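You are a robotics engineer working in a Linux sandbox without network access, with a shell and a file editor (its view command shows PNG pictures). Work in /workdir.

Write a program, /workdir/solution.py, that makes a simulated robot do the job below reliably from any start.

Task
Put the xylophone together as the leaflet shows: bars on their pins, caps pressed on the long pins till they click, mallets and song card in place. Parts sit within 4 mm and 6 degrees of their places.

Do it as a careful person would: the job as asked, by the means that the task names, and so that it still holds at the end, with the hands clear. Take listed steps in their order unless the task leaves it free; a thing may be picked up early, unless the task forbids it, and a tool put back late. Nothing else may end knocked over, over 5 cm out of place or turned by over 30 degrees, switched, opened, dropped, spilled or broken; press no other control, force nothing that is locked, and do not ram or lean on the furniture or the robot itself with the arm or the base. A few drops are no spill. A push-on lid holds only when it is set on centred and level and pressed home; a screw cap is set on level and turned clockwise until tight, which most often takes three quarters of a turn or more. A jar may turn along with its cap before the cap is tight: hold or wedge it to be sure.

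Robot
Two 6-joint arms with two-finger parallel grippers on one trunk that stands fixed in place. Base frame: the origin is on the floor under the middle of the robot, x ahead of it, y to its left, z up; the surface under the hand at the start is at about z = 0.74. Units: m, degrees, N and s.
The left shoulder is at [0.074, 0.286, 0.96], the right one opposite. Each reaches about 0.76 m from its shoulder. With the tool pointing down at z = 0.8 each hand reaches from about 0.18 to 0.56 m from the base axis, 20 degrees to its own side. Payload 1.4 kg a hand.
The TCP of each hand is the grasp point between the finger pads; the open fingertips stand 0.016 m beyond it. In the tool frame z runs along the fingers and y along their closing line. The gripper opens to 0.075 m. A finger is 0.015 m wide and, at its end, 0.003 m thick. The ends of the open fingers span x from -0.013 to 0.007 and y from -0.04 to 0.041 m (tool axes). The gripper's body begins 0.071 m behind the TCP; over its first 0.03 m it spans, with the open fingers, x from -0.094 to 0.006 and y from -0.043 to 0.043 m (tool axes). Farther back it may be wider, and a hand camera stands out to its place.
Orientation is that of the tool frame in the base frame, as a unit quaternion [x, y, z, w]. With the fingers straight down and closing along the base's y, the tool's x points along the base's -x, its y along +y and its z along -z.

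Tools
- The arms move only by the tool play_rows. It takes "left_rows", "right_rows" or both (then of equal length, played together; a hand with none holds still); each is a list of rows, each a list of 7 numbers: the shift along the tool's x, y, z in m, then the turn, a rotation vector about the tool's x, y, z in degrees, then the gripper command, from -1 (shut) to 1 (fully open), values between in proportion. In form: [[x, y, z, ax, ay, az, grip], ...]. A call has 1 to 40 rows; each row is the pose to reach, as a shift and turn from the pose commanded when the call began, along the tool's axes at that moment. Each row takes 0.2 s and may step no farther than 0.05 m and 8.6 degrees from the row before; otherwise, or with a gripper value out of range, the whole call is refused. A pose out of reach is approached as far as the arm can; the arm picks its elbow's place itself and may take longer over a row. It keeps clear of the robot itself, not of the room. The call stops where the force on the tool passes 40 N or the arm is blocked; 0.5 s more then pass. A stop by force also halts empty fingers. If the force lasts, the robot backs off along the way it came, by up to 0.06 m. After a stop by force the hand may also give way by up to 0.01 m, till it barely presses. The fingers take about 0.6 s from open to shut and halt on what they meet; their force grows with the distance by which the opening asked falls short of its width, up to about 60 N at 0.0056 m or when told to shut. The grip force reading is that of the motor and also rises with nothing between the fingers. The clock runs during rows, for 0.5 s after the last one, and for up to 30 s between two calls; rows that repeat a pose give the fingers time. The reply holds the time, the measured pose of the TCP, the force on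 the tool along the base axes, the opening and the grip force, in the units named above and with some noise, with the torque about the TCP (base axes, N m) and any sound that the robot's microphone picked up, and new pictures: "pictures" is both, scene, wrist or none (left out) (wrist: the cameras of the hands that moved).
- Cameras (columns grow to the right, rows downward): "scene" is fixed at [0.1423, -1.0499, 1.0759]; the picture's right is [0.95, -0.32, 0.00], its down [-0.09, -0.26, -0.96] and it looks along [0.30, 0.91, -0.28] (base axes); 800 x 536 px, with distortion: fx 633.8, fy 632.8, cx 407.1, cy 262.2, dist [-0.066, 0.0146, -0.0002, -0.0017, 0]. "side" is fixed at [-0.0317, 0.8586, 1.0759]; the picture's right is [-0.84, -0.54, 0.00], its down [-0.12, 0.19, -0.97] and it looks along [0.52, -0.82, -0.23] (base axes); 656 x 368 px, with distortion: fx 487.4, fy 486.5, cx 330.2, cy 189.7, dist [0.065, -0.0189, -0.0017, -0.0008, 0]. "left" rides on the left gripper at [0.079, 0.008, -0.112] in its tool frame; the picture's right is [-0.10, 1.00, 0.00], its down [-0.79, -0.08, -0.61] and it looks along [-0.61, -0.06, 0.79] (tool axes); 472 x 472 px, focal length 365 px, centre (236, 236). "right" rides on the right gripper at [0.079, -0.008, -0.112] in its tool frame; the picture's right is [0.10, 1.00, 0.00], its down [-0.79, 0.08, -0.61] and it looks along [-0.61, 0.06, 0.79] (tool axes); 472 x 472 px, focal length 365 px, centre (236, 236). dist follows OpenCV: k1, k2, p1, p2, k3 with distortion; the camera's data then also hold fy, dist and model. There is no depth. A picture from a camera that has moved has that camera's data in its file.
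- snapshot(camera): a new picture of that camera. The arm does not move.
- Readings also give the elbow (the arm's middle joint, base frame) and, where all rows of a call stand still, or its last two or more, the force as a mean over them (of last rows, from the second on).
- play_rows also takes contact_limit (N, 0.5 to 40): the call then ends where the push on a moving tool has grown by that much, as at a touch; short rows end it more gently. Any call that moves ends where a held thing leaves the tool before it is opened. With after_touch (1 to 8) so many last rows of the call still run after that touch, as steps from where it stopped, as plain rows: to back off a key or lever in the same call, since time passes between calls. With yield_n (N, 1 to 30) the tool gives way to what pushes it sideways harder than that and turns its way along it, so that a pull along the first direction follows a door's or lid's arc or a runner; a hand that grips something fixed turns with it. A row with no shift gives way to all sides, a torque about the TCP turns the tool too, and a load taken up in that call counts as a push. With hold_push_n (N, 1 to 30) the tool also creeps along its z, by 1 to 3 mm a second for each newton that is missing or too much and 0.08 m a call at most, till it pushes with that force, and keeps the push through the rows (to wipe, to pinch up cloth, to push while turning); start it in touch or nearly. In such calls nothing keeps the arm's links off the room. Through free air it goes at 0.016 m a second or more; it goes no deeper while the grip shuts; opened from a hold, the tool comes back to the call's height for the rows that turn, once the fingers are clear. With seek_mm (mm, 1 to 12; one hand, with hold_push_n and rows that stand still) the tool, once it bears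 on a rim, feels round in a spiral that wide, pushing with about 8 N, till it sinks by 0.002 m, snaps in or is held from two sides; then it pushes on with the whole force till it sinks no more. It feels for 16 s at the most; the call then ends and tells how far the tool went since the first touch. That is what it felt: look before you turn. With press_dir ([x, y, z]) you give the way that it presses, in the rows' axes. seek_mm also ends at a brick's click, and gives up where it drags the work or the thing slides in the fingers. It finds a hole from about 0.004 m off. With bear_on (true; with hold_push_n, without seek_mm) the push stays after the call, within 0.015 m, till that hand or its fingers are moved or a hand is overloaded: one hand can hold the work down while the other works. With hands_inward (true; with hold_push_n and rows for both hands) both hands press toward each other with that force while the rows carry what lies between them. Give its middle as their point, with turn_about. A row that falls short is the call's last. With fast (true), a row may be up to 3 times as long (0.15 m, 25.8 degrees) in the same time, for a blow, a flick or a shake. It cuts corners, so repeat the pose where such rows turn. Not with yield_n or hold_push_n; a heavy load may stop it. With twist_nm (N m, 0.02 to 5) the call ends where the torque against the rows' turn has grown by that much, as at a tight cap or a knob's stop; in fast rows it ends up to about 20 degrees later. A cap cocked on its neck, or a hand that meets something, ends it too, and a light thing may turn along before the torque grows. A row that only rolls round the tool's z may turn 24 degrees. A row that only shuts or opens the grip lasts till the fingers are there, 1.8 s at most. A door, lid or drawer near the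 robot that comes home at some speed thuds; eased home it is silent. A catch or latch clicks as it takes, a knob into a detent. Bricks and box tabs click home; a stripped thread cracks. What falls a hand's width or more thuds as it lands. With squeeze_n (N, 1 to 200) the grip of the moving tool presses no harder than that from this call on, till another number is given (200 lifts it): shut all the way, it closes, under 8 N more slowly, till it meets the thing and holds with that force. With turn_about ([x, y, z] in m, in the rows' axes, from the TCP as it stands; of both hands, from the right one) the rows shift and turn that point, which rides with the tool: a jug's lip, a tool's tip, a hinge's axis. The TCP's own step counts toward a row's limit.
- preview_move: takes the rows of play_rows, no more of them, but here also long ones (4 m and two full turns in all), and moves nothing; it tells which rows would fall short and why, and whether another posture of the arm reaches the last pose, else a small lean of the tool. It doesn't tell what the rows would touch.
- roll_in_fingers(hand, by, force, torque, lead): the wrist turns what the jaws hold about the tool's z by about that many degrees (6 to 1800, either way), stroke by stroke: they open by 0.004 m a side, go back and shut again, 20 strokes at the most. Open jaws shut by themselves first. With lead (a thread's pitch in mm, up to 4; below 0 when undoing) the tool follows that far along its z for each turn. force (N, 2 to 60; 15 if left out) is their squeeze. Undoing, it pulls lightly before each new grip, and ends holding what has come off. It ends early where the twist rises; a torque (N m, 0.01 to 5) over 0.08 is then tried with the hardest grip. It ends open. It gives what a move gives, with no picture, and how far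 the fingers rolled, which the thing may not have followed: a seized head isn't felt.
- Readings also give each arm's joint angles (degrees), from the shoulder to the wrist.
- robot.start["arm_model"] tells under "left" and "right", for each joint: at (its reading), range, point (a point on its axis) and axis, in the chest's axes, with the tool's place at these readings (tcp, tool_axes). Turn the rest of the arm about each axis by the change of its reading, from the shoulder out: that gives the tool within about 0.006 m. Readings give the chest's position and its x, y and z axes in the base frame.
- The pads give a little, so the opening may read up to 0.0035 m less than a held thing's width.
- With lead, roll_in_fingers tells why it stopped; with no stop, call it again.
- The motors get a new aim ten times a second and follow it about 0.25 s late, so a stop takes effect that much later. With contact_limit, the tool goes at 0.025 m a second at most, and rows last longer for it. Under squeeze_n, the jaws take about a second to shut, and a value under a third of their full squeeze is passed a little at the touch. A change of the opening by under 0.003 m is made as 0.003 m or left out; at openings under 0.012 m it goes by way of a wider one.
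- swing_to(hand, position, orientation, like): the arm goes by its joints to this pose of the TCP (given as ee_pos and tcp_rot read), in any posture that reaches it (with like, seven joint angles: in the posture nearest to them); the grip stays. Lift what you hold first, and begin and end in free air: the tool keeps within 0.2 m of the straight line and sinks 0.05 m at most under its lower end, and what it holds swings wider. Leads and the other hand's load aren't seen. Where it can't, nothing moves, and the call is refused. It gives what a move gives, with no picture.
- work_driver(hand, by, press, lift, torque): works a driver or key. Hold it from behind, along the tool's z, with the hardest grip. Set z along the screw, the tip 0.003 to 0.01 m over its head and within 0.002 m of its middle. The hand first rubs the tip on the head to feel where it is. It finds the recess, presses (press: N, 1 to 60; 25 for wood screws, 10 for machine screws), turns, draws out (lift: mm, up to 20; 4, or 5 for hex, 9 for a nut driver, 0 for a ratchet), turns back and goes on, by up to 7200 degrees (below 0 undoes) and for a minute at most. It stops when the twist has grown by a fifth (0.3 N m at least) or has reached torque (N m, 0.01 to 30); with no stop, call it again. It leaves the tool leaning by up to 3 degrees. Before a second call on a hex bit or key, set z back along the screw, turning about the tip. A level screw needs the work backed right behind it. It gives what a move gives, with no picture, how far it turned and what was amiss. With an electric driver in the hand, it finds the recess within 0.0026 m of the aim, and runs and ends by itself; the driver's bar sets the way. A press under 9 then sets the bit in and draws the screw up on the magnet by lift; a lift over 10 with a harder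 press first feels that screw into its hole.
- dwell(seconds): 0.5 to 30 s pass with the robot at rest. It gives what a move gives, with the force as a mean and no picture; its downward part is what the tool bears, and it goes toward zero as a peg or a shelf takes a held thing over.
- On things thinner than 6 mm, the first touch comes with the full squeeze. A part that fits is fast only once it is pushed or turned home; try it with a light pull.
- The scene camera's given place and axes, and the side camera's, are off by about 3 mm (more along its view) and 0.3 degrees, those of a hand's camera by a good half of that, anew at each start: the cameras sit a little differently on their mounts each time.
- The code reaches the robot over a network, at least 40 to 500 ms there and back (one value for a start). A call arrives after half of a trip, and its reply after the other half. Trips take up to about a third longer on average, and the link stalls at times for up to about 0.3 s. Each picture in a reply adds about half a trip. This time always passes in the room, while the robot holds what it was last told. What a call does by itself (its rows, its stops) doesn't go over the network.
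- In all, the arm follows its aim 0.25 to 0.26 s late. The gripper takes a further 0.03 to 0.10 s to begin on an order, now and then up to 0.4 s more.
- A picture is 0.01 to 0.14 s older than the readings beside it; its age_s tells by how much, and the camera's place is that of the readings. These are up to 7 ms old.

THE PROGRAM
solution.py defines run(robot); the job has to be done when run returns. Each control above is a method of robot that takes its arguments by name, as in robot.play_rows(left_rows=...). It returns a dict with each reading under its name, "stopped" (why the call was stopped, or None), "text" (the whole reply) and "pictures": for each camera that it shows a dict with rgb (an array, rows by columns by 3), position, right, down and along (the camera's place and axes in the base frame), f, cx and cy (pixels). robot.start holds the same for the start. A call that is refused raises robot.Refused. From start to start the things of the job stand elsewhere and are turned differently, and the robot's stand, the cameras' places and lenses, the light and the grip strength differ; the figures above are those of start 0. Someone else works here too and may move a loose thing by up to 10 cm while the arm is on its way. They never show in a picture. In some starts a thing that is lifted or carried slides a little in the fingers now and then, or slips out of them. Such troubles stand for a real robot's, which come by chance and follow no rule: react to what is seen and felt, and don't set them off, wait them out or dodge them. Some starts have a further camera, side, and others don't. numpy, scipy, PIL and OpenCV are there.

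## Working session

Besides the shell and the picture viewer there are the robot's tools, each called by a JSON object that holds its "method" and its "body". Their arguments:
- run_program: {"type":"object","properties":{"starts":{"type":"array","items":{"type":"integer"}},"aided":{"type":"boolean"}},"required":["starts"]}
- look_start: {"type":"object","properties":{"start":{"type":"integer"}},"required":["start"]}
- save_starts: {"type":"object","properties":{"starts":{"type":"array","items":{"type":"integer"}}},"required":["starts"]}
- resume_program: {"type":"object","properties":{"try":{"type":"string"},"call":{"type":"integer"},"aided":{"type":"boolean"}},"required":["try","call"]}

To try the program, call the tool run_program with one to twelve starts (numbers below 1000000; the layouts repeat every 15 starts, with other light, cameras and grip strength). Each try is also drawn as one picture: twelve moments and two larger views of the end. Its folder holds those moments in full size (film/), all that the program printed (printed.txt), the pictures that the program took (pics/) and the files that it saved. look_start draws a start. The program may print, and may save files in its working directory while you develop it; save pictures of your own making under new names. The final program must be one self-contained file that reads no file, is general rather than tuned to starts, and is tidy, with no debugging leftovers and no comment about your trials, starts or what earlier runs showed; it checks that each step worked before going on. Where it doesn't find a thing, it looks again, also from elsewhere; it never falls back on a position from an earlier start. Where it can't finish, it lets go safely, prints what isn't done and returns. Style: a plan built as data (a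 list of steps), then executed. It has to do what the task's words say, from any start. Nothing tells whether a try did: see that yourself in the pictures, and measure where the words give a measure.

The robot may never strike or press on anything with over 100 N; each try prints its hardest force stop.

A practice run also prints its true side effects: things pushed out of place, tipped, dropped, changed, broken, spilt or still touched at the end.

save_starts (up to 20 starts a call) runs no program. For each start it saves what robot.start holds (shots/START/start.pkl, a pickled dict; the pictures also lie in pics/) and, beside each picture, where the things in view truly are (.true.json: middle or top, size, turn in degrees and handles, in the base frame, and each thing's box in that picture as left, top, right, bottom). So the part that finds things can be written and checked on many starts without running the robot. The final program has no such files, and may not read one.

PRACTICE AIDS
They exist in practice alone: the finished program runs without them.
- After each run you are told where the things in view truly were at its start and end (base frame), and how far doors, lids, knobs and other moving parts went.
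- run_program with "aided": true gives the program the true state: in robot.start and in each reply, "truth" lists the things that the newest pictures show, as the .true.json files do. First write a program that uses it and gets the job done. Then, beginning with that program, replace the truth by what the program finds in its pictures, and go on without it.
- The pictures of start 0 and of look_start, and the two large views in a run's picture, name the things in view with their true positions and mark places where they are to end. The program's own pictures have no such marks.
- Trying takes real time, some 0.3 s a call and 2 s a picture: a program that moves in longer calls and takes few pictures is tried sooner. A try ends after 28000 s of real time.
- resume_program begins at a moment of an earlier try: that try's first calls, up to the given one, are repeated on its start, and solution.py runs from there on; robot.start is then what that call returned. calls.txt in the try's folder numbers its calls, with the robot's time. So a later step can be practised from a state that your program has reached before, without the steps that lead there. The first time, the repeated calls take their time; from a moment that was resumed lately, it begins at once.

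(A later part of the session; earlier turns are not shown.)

View /workdir/tmp/a.png

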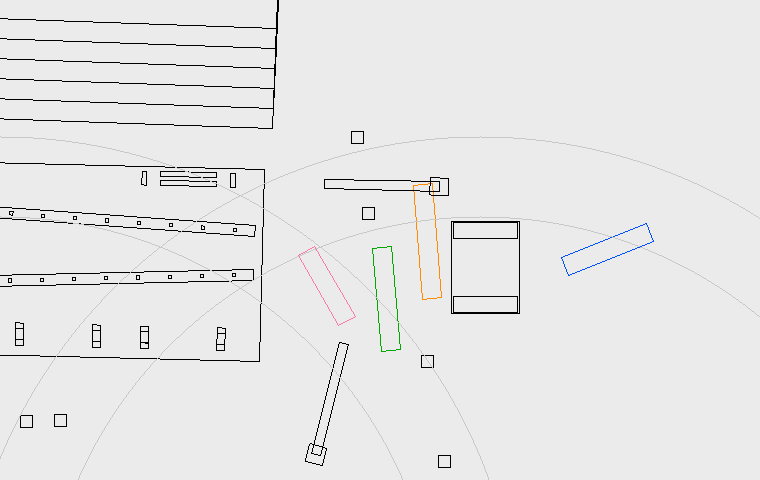

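```bash
cd /workdir; ls dev tmp | head -120; wc -l dev/*.py; cat tmp/pl.sh; cat tmp/v4.py
```

```text
dev:
a_base.py
b_things.py
build.sh
c_vision.py
d_scene.py
e_arm.py
exp1.py
exp2.py
exp3.py
exp4.py
exp5.py
exp6.py
exp7.py
exp8.py
exp9.py
expc.py
f_plan.py
fit0.py
g_skills.py
h_run.py
kin.py
lib.py
u.py
y_note.py
z_log.py

tmp:
H.npy
M_left.npy
M_right.npy
a.png
b.png
ba.py
ba2.py
ba3.py
c0.pkl
c1.pkl
c10.pkl
c11.pkl
c12.pkl
c13.pkl
c14.pkl
c2.pkl
c3.pkl
c4.pkl
c5.pkl
c6.pkl
c7.pkl
c8.pkl
c9.pkl
cal1.pkl
cal2.pkl
cal3.pkl
cases
cov.py
cp.py
d1.py
d2.py
d3.py
d4.py
d5.py
d6.py
d7.py
d8.py
dev_v1
e1.py
e2.py
e3.py
e4.py
e5.py
e6.py
ed.py
em.py
f_plan_v1.py
fake.py
g_skills_v1.py
geo.pkl
geo.py
h1.py
h2.py
h3.py
h4.py
h5.py
h6.py
h7.py
h8.py
h9.py
kin0.py
m0.png
m1.png
m2.png
m3.png
mc.py
mc.sh
mc_out.txt
mclib
mk.py
o1.txt
o2.txt
p.sh
pl.sh
q.py
q2.py
re_008_start11.pkl
re_008_start26.pkl
rg.py
rg1.pkl
rg_a.py
rg_b.py
rg_c.py
s55.py
sb.sh
sc0.pkl
sc1.pkl
sc10.pkl
sc11.pkl
sc12.pkl
sc13.pkl
sc14.pkl
   175 dev/a_base.py
   208 dev/b_things.py
   463 dev/c_vision.py
   193 dev/d_scene.py
   156 dev/e_arm.py
    41 dev/exp1.py
    46 dev/exp2.py
    39 dev/exp3.py
    42 dev/exp4.py
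    29 dev/exp5.py
    15 dev/exp6.py
    22 dev/exp7.py
    25 dev/exp8.py
     3 dev/exp9.py
    27 dev/expc.py
   418 dev/f_plan.py
   103 dev/fit0.py
   462 dev/g_skills.py
    35 dev/h_run.py
    53 dev/kin.py
  2136 dev/lib.py
   152 dev/u.py
    26 dev/y_note.py
    32 dev/z_log.py
  4901 total
cd /workdir; export OMP_NUM_THREADS=1 OPENBLAS_NUM_THREADS=1; (python tmp/t12.py 0 2 4 6 8 10 12 14 > tmp/o1.txt 2>&1 & python tmp/t12.py 1 3 5 7 9 11 13 > tmp/o2.txt 2>&1; wait); cat tmp/o1.txt tmp/o2.txt | sort -n | python -c "
import sys,re
for l in sys.stdin: print(*l.split()[:2],len(re.findall('relay',l)),'relays',' '.join(re.findall(r'(?:HOOK|PRESS)\(.*?\)|STUCK \w+ \w+|LOOP|RETOW|.*Error.*',l)))"
import sys; sys.path.insert(0,'/workdir/dev')
from u import *; import lib; from lib import *
sc,arms=world(12); w=type('W',(),{'scene':sc}); pl=Planner(sc,arms); m=sc.mallets[0]
print(m.T.round(3),[t.name for t in pl.lying_on(m)])
arm=arms[1]; inward=unit((PAN_AXIS['right']-m.T[:3,3])*(1,1,0)); others=pl.obstacles(m); fixed=[t for t in others if not t.loose]
print(pl.hardness(m,m.T,fixed))
for path,tracks,h in ways_to_draw(m,inward):
    near=gaps(thing_spheres(m),path,others,.015)[:,:-1]; bad=~(near>=np.minimum(near[0]-.001,.008)).all(0)
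    print(len(path),round(yaw_of(path[-1])),[t.name for t,b in zip(others,bad) if b],round(pl.hardness(m,path[-1],fixed),1))
cv2.imwrite('/workdir/tmp/a.png',plan_view(w,k=800)[:480,400:,::-1])
```

```bash
cd /workdir; cat dev/f_plan.py
```

```text
# ----------------------------------------------------------------------------- planning grasps and paths

WIDTH = {"bar": BAR_WIDTH, "cap": 2 * CAP_RADIUS, "mallet": 2 * HANDLE_RADIUS, "card": 2 * CARD_HALF[1], "frame": 0.016}
TURNS = {kind: np.array([pose(rz(a)) for a in range(0, 360, step)])
         for kind, step in (("bar", 180), ("cap", 15), ("mallet", 360), ("card", 180), ("frame", 360))}
SIDE_GAPS = (0.012, 0.008, 0.0045, 0.003)
PARK = {hand: pose(tool_rot(30 * s, 0), (0.27, 0.45 * s, 0.98)) for hand, s in SIDE.items()}
TRUNK = Thing("trunk", "fixture", [Box((0, 0, 0.826), (0.18, 0.45, 0.045)), Box((0, 0, 1.2), (0.07, 0.07, 0.4))]
              + [Box(p - 0.03 * UP, (0.06, 0.06, 0.09)) for p in PAN_AXIS.values()])
TRUNK.T = np.eye(4)


@lru_cache(maxsize=32)
def hand_spheres(opening):
    """Spheres, as centre and radius in the tool frame, that stand for the fingers, the gripper and the wrist."""
    rows = [(0.088, 0, -0.122, 0.021), (0.055, 0, -0.115, 0.018), (0.025, 0, -0.11, 0.018)]
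    rows += [(-0.044, 0, z, 0.045) for z in (-0.12, -0.16, -0.2, -0.24)]
    rows += [(x, y, -0.08, 0.018) for x in np.linspace(-0.078, -0.01, 4) for y in (-0.03, 0, 0.03)]
    for z in (0.016, 0.011, 0.005, -0.002, -0.01, -0.02, -0.03, -0.041, -0.052):
        back = np.interp(z, (-0.052, -0.03, 0.016), (-0.094, -0.05, -0.006))
        thick = np.interp(z, (-0.06, -0.008, 0.016), (0.029, 0.008, 0.003))
        rows += [(x, s * (opening / 2 + y), z, 0) for x in np.linspace(back, 0.006, 3 + (z < 0) + (z < -0.025))
                 for y in (0, thick) for s in (-1, 1)]
    return np.array(rows, float)


def thing_spheres(thing, T=np.eye(4)):
    """Points all over a thing, as spheres without radius; of the frame, over its board."""
    points = [apply(box.T, np.stack(np.meshgrid(*[np.linspace(-h, h, int(h / 0.005) + 2) for h in box.half]), -1).reshape(-1, 3))
              for box in thing.boxes[:1 if thing.kind == "frame" else None]]
    return np.pad(apply(T, np.concatenate(points)), ((0, 0), (0, 1)))


def gaps(spheres, poses, things, limit=0.025):
    """The distance, up to the limit, from the spheres in each pose to each thing and, last, to the table."""
    P = np.einsum("nij,mj->nmi", poses[:, :3, :3], spheres[:, :3]) + poses[:, None, :3, 3]
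    result = np.full((len(poses), len(things) + 1), limit)
    result[:, -1] = np.minimum((P[..., 2] - spheres[:, 3]).min(1) - TABLE, limit)
    low, high = (P - spheres[:, 3:]).min(1), (P + spheres[:, 3:]).max(1)
    for k, thing in enumerate(things):
        corners = apply(thing.T, np.concatenate([box.corners for box in thing.boxes]))
        least, most = corners.min(0) - limit, corners.max(0) + limit
        rows = np.flatnonzero(((high > least) & (low < most)).all(1))
        n, m = np.nonzero(((P[rows] + spheres[:, 3:] > least) & (P[rows] - spheres[:, 3:] < most)).all(-1))
        if len(n):
            local = apply(inv(thing.T), P[rows[n], m])
            np.minimum.at(result[:, k], rows[n], np.min([box.distance(local) for box in thing.boxes], 0) - spheres[m, 3])
    return result


def lifted(poses, heights):
    """The poses at each of these heights above themselves."""
    return np.concatenate([poses + np.outer((0, 0, h, 0), (0, 0, 0, 1)) for h in heights])


def fingertip_pose(point, heading, tilt):
    """The tool pose whose lowest fingertip edge is as high as the point, with the middle of the pads over it."""
    R = tool_rot(heading, tilt)
    middle = R @ (0.006 * tilt / 45, 0, 0.016)
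    lowest = min((R @ (x, 0, 0.016))[2] for x in (-0.006, 0.006))
    return pose(R, np.array(point) - (middle[0], middle[1], lowest))


def lowest_tip(R):
    """The lowest point of the shut fingertips, in the tool frame."""
    corners = np.array([(x, y, 0.016) for x in (-0.006, 0.006) for y in (-0.003, 0.003)])
    return corners[corners @ R[2] < (corners @ R[2]).min() + 0.0005].mean(0)


class Grasps:
    """The ways to hold a thing: tool poses in its axes, how awkward each is, and which suit fine work."""

    def __init__(self, thing):
        if thing.kind == "bar":
            spots = [((x * thing.boxes[0].half[0], 0, 0.0015), 0, 2 * x * x) for x in (0, -0.3, 0.3, -0.6, 0.6, -0.88, 0.88)]
        elif thing.kind == "cap":
            spots = [((0, 0, 0.0025), 0, 0)]
        elif thing.kind == "mallet":
            spots = [((x, 0, -0.004), heading, 200 * (x + 0.065) ** 2) for heading in (0, 180)
                     for x in (-0.033, -0.05, -0.065, -0.08, -0.1, -0.13)]
        elif thing.kind == "card":
            spots = [((x, 0, 0.048), 0, 400 * x * x) for x in (0, -0.02, 0.02, -0.038, 0.038)]
        else:
            spots = [(apply(rail.T, (u, 0, -0.003)), yaw_of(rail.T) + heading, 0) for rail in thing.boxes[1:3]
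                     for u in np.linspace(-0.12, 0.12, 7) for heading in (0, 180)]
            spots += [((u, CRADLES_V, 0.017), heading, 0) for u in CRADLES_U for heading in (-90, 90)]
            spots += [(SLOT + (u, 0, 0.003), heading, 1) for u in (-0.025, 0.025) for heading in (0, 180)]
        rows = [(fingertip_pose(point, heading, tilt), cost + ((tilt - 8) / 25) ** 2, tilt)
                for point, heading, cost in spots for tilt in (-20, -10, 0, 10, 20, 30, 38, 45, 51)]
        self.poses, self.cost, tilt = map(np.array, zip(*rows))
        self.fine_cost = np.where((tilt <= 30) & (self.cost < 2) | (thing.kind == "card"), self.cost, np.inf)


class Move:
    """One carry: the arm takes the thing, turned by turn, with the tool at grasp, and brings it to the goal."""

    def __init__(self, arm, thing, grasp, turn, goal, opening, cost):
        self.arm, self.thing, self.grasp, self.turn, self.goal = arm, thing, grasp, turn, goal
        self.opening, self.cost = opening, cost
        self.poses, self.path = np.array([thing.T @ turn, goal]) @ grasp, goal[None]


class Stroke:
    """The shut fingertips draw a thing over the table: the tool goes through poses, and the thing along its path."""

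    def __init__(self, arm, thing, poses, path, hooked):
        self.arm, self.thing, self.poses, self.path, self.hooked = arm, thing, poses, path, hooked
        self.opening = 0.0


def ways_to_draw(thing, inward):
    """Paths on which a thing can be drawn nearer, each with the tracks that a fingertip may take, and whether it hooks.

    Hooked from behind one end, a long thing swings partly round. Pressed on a hole or a rim, a thing slides along.
    """
    T, box, ways = thing.T, thing.boxes[-1], []
    ends = [apply(T @ box.T, (s * (box.half[0] - 0.015), 0, 0)) for s in (-1, 1)]
    for end, pivot in (ends, ends[::-1]) if thing.kind != "cap" else ():
        across = unit(np.cross(UP, end - pivot))
        sense = np.sign(across @ inward)
        tips = [(end - sense * across * (box.half[1] + d)) * (1, 1, 0) + TABLE * UP for d in (0.012, 0.018, 0.026)]
        for angles in (sense * np.arange(0, last + 1, 10) for last in (30, 40, 50, 60, 70)):
            path = [pose(rz(0.55 * a), pivot + rz(a) @ (end - pivot)) @ shifted(T, -end) for a in angles]
            ways.append((path, [[pivot + rz(a) @ (tip - pivot) for a in angles] for tip in tips], True))
    for way in [rz(a) @ inward for a in range(-105, 106, 15)] if thing.kind != "mallet" else ():
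        tips = ([apply(T, CAP_HEIGHT * UP) - 0.009 * inward] * int(way @ inward > 0.45) if thing.kind == "cap"
                else [apply(T, (x * box.half[0], 0, BAR_HEIGHT)) - 0.001 * way for x in (-0.56, 0.56)])
        for steps in (np.outer(np.arange(0, last, 0.01), way) for last in (0.035, 0.055, 0.085, 0.125)):
            ways += [([shifted(T, step) for step in steps], [tip + steps for tip in tips], False)] * bool(tips)
    return [(np.array(path), np.array(tracks), hooked) for path, tracks, hooked in ways]


class Planner:
    """home is where the frame is to go, if it has yet to.

    reserved marks table cells to keep free, blocked those where something unseen was met.
    shunned lists the moves that have failed, so that another try goes about it in another way.
    """

    def __init__(self, scene, arms):
        self.scene, self.arms, self.home = scene, arms, None
        self.grasps = {thing: Grasps(thing) for thing in scene.things if thing.kind in WIDTH}
        self.reserved, self.blocked, self.shunned = np.zeros(GRID_SHAPE, bool), np.zeros(GRID_SHAPE, bool), []

    def obstacles(self, *left_out):
        return self.scene.known(*left_out) + [TRUNK]

    def goal_of(self, thing, place=None):
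        return (self.scene.frame.T if self.home is None else self.home) @ seat_of(thing, place)

    def strain(self, arm, poses):
        """How awkward these tool poses are for an arm; infinite where it cannot take them."""
        q = inverse(arm.hand, inv(arm.foot()) @ poses) - arm.bend(np.array([0, 50, 65, 45, 90, 0.0]), 0.0)
        room, elbow = margin(q), np.nan_to_num(q[..., 2])
        cost = ramp(room, 20, 5) + 3 * ramp(elbow, 65, 30) ** 2 + 3 * ramp(elbow, 42, 30)
        cost += ((np.nan_to_num(q[..., 4]) - 90) / 60) ** 2
        cost += 2 * ramp(poses[..., 0, 3], 0.28, 0.2) * (poses[..., 2, 3] < 0.85)
        for T in (T for move in self.shunned if move.arm is arm for T in move.poses[[0, -1]]):
            cost += 0.6 * (norm((poses - T)[..., :3, 3]) < 0.012) * (norm((poses - T)[..., :3, :3]).max(-1) < 0.15)
        return np.where((room > 5) & (elbow > 30) & (poses[..., 1, 3] * SIDE[arm.hand] > -0.25), cost, np.inf)

    def reach(self, arm, thing, T):
        """The strain of each grasp on a thing at T, or at a stack of poses, for each of its like turns."""
        return self.strain(arm, (T[..., None, :, :] @ TURNS[thing.kind])[..., None, :, :] @ self.grasps[thing].poses)

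    def room(self, thing, poses, others):
        """For tool poses at a thing: the best opening, and the gaps that it leaves to each obstacle.

        The fingertips may touch the table, or what a mallet lies on.
        """
        found, heights = [], (0.0035 * (thing.kind == "mallet"), 0.012, 0.03)
        for side in SIDE_GAPS:
            near = gaps(hand_spheres(WIDTH[thing.kind] + 2 * side), lifted(poses, heights), others, side)
            near = near.reshape(3, len(poses), -1).min(0)
            near[:, -1] = np.where(near[:, -1] > -0.001, side, near[:, -1])
            found.append(near)
        best = np.argmax(np.min(found, -1) - 1e-6 * np.arange(len(found))[:, None], 0)
        return WIDTH[thing.kind] + 2 * np.array(SIDE_GAPS)[best], np.array(found)[best, np.arange(len(poses))]

    def can_press(self, arm, T):
        """Whether the aim that presses hard at this tool pose stays off the trunk, as the arm demands."""
        aim = arm.aim_for(arm.angles(T), force=(0, 0, -28))
        return gaps(hand_spheres(WIDTH["cap"]), forward(arm.hand, aim)[None], [TRUNK])[0, 0] > -0.008

    def options(self, arm, thing, T, others):
        """For each grasp on a thing at T: its cost with the best turn, that turn, and the opening."""
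        cost = self.reach(arm, thing, T)
        openings, ok = np.zeros(cost.shape), np.isfinite(cost)
        if ok.any():
            poses = (T @ TURNS[thing.kind])[:, None] @ self.grasps[thing].poses
            openings[ok], near = self.room(thing, poses[ok], others)
            camera = poses[ok][:, 2] @ (0.088, 0, -0.122, 1) - TABLE
            fits = (near > [0.0005 if t.loose else 0.002 for t in others] + [0.002]).all(1) & (camera > 0.027)
            cost[ok] += np.where(fits, 5 * ramp(near.min(1), 0.009, 0) ** 2, np.inf)
            if thing.kind == "cap" and T[2, 3] > TABLE + FELT_TOP and T[0, 3] < 0.34:
                cost[ok] += [0 if self.can_press(arm, tool) else np.inf for tool in poses[ok]]
        best = cost.argmin(0)
        return cost.min(0), TURNS[thing.kind][best], openings[best, np.arange(len(best))]

    def lying_on(self, thing):
        def height(t):
            return (t.T @ t.boxes[-1].T)[2, 3]

        loose = [t for t in self.scene.known(thing) if t.loose and not t.lost and height(t) > height(thing)]
        near = gaps(thing_spheres(thing), lifted(thing.T[None], np.arange(0.006, 0.03, 0.003)), loose, 0.001).min(0)
        return [t for t, gap in zip(loose, near) if gap < -0.0025]

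    def carry(self, thing, goal, costs=None, others=None, start=None):
        """The best single carry to the goal, or None. Without other costs for the grasps, it is one for fine work."""
        costs, start = self.grasps[thing].fine_cost if costs is None else costs, thing.T if start is None else start
        others, moves = others or self.obstacles(thing), []
        for arm in self.arms:
            if np.isfinite(self.reach(arm, thing, start).min(0) + self.reach(arm, thing, goal).min(0) + costs).any():
                (take, turn, opening), (put, end, _) = (self.options(arm, thing, T, others) for T in (start, goal))
                k = np.argmin(take + put + costs)
                moves.append(Move(arm, thing, self.grasps[thing].poses[k], turn[k], goal @ end[k], opening[k],
                                  take[k] + put[k] + costs[k]))
        return min((move for move in moves if np.isfinite(move.cost)), key=lambda move: move.cost, default=None)

    def free_spots(self, thing, others):
        """Poses in which the thing could lie on the table, and what the lack of room costs at each."""
        free = ~(self.scene.taken(others) | self.reserved | self.blocked)
        room = cv2.distanceTransform(np.uint8(free), cv2.DIST_L2, 5) * CELL
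        lying = pose(ry(-2), (0.066, 0, BALL_RADIUS)) if thing.kind == "mallet" else np.eye(4)
        yaws = {"bar": range(0, 180, 30), "mallet": range(0, 360, 30)}.get(thing.kind, (0,))
        spots = np.array([flat(x, y, yaw) @ lying for x in np.arange(0.24, 0.6, 0.025)
                          for y in np.arange(-0.4, 0.63, 0.025) for yaw in yaws])
        points = np.einsum("nij,mj->nmi", spots[:, :2, :3], thing_spheres(thing)[:, :3]) + spots[:, None, :2, 3]
        cells = np.clip(np.round((points - GRID_ORIGIN) / CELL).astype(int), 0, np.array(GRID_SHAPE[::-1]) - 1)
        room = room[cells[..., 1], cells[..., 0]].min(1)
        ok = (room > 0.012) & (points[..., 1].min(1) > -0.43) & (points[..., 0].min(1) > 0.19)
        return spots[ok], 3 * ramp(room[ok], 0.045, 0.012) ** 2

    def relay(self, thing, goal, others):
        """A carry to a free spot from which one more carry takes the thing to its goal, or None.

        For a thing that must leave its place, or is hard to take there, any spot that is easy to reach will do.
        """
        grasps, (spots, cramp) = self.grasps[thing], self.free_spots(thing, others)
        here, first, second, ease = [], [], [], []
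        for arm in self.arms:
            there = self.reach(arm, thing, spots).min(1)
            here.append(grasps.cost + self.options(arm, thing, thing.T, others)[0])
            first.append((there + here[-1]).min(1))
            second.append((there + grasps.fine_cost + self.options(arm, thing, goal, others)[0]).min(1))
            ease.append((there + grasps.cost).min(1))
        cost = np.min(first, 0) + cramp + 2 * norm(spots[:, :2, 3] - thing.T[:2, 3])
        must = (footprint(thing) & self.reserved).any() or np.min(here) > 2
        for onward, costs in ((True, cost + np.min(second, 0)), (False, cost + np.min(ease, 0)))[:1 + must]:
            ranks = np.unique(np.geomspace(1, np.isfinite(costs).sum() + 1, 80).astype(int))[:-1] - 1
            for k in np.argsort(costs)[ranks]:
                if not onward or self.carry(thing, goal, None, others, spots[k]):
                    move = self.carry(thing, spots[k], grasps.cost, others)
                    if move:
                        return move
        return None

    def direct(self, thing, goal):
        """The carry that takes a thing to its goal, or None; also None if a stop on the way makes it much easier."""
        move = None if self.lying_on(thing) else self.carry(thing, goal)
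        first = move and move.cost > 5 and thing.loose and self.relay(thing, goal, self.obstacles(thing))
        second = first and self.carry(thing, goal, start=first.goal)
        return None if second and max(first.cost, second.cost) < move.cost - 2 else move

    def leeway(self, arm, goals):
        """For each of these poses of the thing in the hand, the hand's gap to other things; -1 if it cannot get there."""
        poses = goals @ inv(arm.hold)
        near = self.room(arm.held, poses, self.obstacles(arm.held))[1][:, :-1].min(1)
        return np.where(np.isfinite(self.strain(arm, poses)), near, -1)

    def set_down(self, arm):
        """A free spot for the thing in the hand, however it is held."""
        thing = arm.held
        spots, cramp = self.free_spots(thing, self.obstacles(thing))
        spots, cramp = (spots[:, None] @ TURNS[thing.kind]).reshape(-1, 4, 4), np.repeat(cramp, len(TURNS[thing.kind]))
        poses = spots @ inv(arm.hold)
        best = spots[np.argsort(self.strain(arm, poses) + cramp + 5 * norm((poses - arm.T)[:, :2, 3]))[:200]]
        return best[np.argmax(np.minimum(self.leeway(arm, best), 0.008))]

    def hardness(self, thing, T, others):
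        """How hard it is to take a thing at T; where that cannot be done, it grows with the way still to go."""
        cost = min((self.options(arm, thing, T, others)[0] + self.grasps[thing].cost).min() for arm in self.arms)
        ways = (np.array(list(PAN_AXIS.values()))[:, None] - apply(T, thing.boxes[-1].corners)).reshape(-1, 3) * (1, 1, 0)
        way = ways[np.argmin(norm(ways))]
        ahead = np.array([shifted(T, d * unit(way)) for d in (0.025, 0.05, 0.075)])
        barred = gaps(thing_spheres(thing), ahead, [t for t in others if not t.loose])[:, :-1].min(1) < 0.008
        return min(cost, 100 * norm(way) + 4 * barred.sum())

    def rake(self, thing, others, crowded=False):
        """A stroke that makes a thing easier to take and keeps clear of the others, or None.

        Loose things count as a hindrance to taking it only where it is crowded.
        """
        arm = min(self.arms, key=lambda arm: norm(PAN_AXIS[arm.hand] - thing.T[:3, 3]))
        inward = unit((PAN_AXIS[arm.hand] - thing.T[:3, 3]) * (1, 1, 0))
        fixed, body, hand = [t for t in others if crowded or not t.loose], thing_spheres(thing), hand_spheres(0)
        now, ways = self.hardness(thing, thing.T, fixed), []
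        for path, tracks, hooked in ways_to_draw(thing, inward) if now > 20 else ():
            near = gaps(body, path, others, 0.015)[:, :-1]
            if (near >= np.minimum(near[0] - 0.001, 0.008)).all():
                then = self.hardness(thing, path[-1], fixed)
                ways += [(then + 0.15 * len(path) + 100 * (0.015 - near[-1].min()), path, tracks, hooked)] * int(then < now - 2)
        bearing = np.degrees(np.arctan2(-inward[1], -inward[0]))
        for _, path, tracks, hooked in sorted(ways, key=lambda way: way[0]):
            shapes = [(tool_rot(bearing + turn, tilt) @ rz(roll), abs(turn) / 50 + tilt / 30 + abs(roll) / 60)
                      for turn in (0, -25, 25) for tilt in (20, 32, 43, 50, 58, 65) for roll in (0, -40, 40, -70, 70)
                      if roll or hooked or thing.kind == "cap"]
            poses = np.array([[pose(R, point - R @ lowest_tip(R)) for point in track] for track in tracks for R, _ in shapes])
            cost = self.strain(arm, poses).max(1) + np.tile([cost for _, cost in shapes], len(tracks))
            for k in np.argsort(cost)[:np.isfinite(cost).sum()]:
                if (gaps(hand, poses[k], others)[:, :-1].min() > 0.006 and gaps(hand[hand[:, 2] < -0.04], poses[k], []).min() > 0.007
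                        and (not hooked or gaps(hand, poses[k, :1], [thing])[0, 0] > 0.003)):
                    return Stroke(arm, thing, poses[k], path, hooked)
        return None

    def advance(self, thing, goal, waiting=()):
        """The next move toward having a thing where one carry takes it to its goal. What is in the way goes first."""
        others = self.obstacles(thing)
        loose = [t for t in others if t.loose and t not in waiting]
        fixed = [t for t in others if t not in loose]
        needed, in_the_way = footprint(thing, 0.04), self.lying_on(thing)
        if not in_the_way:
            move = thing.loose and (self.relay(thing, goal, others) or self.rake(thing, others))
            if move:
                return move
            move = self.carry(thing, goal, None, fixed) or thing.loose and (self.relay(thing, goal, fixed) or self.rake(thing, fixed))
            if not move:
                return None
            near = np.r_[gaps(hand_spheres(move.opening), move.poses, loose), gaps(thing_spheres(thing), move.path, loose)]
            in_the_way = [loose[k] for k in np.argsort(near.min(0)[:-1]) if near[:, k].min() < 0.015]
            needed |= np.any([footprint(thing, 0.02, T) for T in move.path]
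                             + [norm(CELLS - apply(T, (0.04, 0, -0.06))[:2]) < 0.08 for T in move.poses], 0)
        before, self.reserved = self.reserved, self.reserved | needed
        moves = (self.advance(t, self.goal_of(t), (*waiting, thing)) for t in in_the_way if t not in waiting)
        move = next(filter(None, moves), None)
        self.reserved = before
        return move

    def loosen(self, thing, goal):
        """The last resort for a thing that others hem in: it is taken from under them, or they are drawn apart."""
        loose = [t for t in self.scene.known() if t.loose]
        near = gaps(thing_spheres(thing), thing.T[None], loose)[0, :-1]
        strokes = (self.rake(loose[k], self.obstacles(loose[k]), True) for k in np.argsort(near) if near[k] < 0.02)
        return thing.loose and self.relay(thing, goal, self.obstacles(thing)) or next(filter(None, strokes), None)

    def next_move(self, wishes):
        """A move toward one of these wishes, each a thing and its goal, or None."""
        moves = (plan(thing, goal) for plan in (self.advance, self.loosen) for thing, goal in wishes)
        return next(filter(None, moves), None)

    def tow(self, goal):
        """A carry that slides the frame to the goal by a rail, a cradle or the slot, pulling as nearly in line as can be."""
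        frame = self.scene.frame
        way, places = unit(goal[:3, 3] - frame.T[:3, 3]) @ frame.T[:3, :3], self.grasps[frame].poses[:, :3, 3]
        costs = self.grasps[frame].fine_cost + 30 * np.abs(np.cross(places, way)[:, 2]) - 5 * places @ way
        others = self.obstacles(frame)
        _, near = self.room(frame, frame.T @ self.grasps[frame].poses, others)
        return self.carry(frame, goal, np.where(near.min(1) > 0.002, costs, np.inf), [t for t in others if t.seat is None])

    def best_home(self):
        """Where the frame should stand for the arms to work on all of it, and the path there."""
        frame, card, others = self.scene.frame, self.scene.card, self.obstacles(self.scene.frame)
        poses = np.array([frame.T] + [pose(frame.T[:3, :3], (x, y, TABLE))
                                      for x in np.arange(0.31, 0.56, 0.02) for y in np.arange(-0.16, 0.3, 0.02)])
        distance = norm(poses[:, :2, 3] - frame.T[:2, 3])
        cost = 25 * distance + 3 * (distance > 0)
        for thing in self.scene.parts:
            if thing.seat is None and thing.T is not None:
                cost += 15 * ramp((poses @ seat_of(thing))[:, 0, 3], 0.26, 0.22) * (thing.kind != "mallet")
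                there = np.array([self.reach(arm, thing, poses @ seat_of(thing)).min(1) + self.grasps[thing].fine_cost
                                  for arm in self.arms])
                if thing.kind == "card":
                    here = np.array([self.options(arm, thing, thing.T, self.obstacles(thing))[0] for arm in self.arms])
                    cost += 2 * np.minimum((there + here[:, None]).min((0, 2)), 30)
                else:
                    own = np.argmin([norm(PAN_AXIS[arm.hand] - thing.T[:3, 3]) for arm in self.arms])
                    cost += np.minimum(np.minimum(there[own], there[1 - own] + 2 * (thing.kind == "bar")).min(1), 25)
        others = [t for t in others if t.seat is None]
        loose, board = np.array([t.loose for t in others]), thing_spheres(frame)[::3]

        def hitch(T):
            fixed = [t for t in others if not t.loose and t is not card]
            return 20 * (card in others and not self.carry(card, T @ seat_of(card), None, fixed))

        best = (cost[0] + hitch(poses[0]), poses[:1])
        for k in np.argsort(cost):
            if cost[k] < best[0]:
                path = np.linspace(frame.T, poses[k], int(distance[k] / 0.025) + 2)
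                near = gaps(board, path, others)[:, :-1]
                touched = (near < np.minimum(near[0] - 0.002, 0.02)).any(0)
                total = cost[k] + 2 * touched.sum() + hitch(poses[k])
                if not touched[~loose].any() and total < best[0] and self.tow(poses[k]):
                    best = (total, path)
        return best[1]

    def route(self, arm, goal):
        """The corners, in joint angles, of the lowest path to the goal that keeps well clear of all things."""
        spheres = hand_spheres(max(arm.opening, 0.0375 * (arm.grip + 1)))
        if arm.held:
            spheres = np.r_[spheres, thing_spheres(arm.held, arm.hold)]
        ends, others, routes = (arm.T, arm.tool(goal)), self.obstacles(arm.held), []
        for level, pull in ((0, 0), (0.82, 0), (0.84, 0), (0.86, 0), (0.89, 0), (0.86, 0.07), (0.89, 0.07), (0.93, 0),
                            (0.93, 0.07), (0.93, 0.15), (0.98, 0.15), (0.95, -0.07)):
            tops = [arm.raised(T, max(level - T[2, 3], 0), 0.0) for T in ends]
            corners = [arm.q] + [arm.angles(T) for T in (tops[0], *(arm.raised(T, 0, pull) for T in tops), tops[1])] + [goal]
            if not margin(np.array(corners[1:-1])).min() > 0:
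                continue
            poses = np.array([arm.tool(q) for a, b in zip(corners, corners[1:])
                              for q in np.linspace(a, b, int(2.5 * arm.rows_between(a, b)) + 2)[1:]])
            from_ends = np.min([norm((poses - T)[:, :2, 3]) + 0.1 * norm((poses - T)[:, :3, 0]) for T in ends], 0)
            spare = (gaps(spheres, poses, others).min(1) - np.minimum(0.016, from_ends)).min()
            routes.append((min(spare, 0), -len(routes), corners[1:]))
            if spare >= 0:
                break
        if not routes or max(routes)[0] < -0.012:
            raise Setback(f"the {arm.hand} arm finds no free path")
        return max(routes)[2]
```

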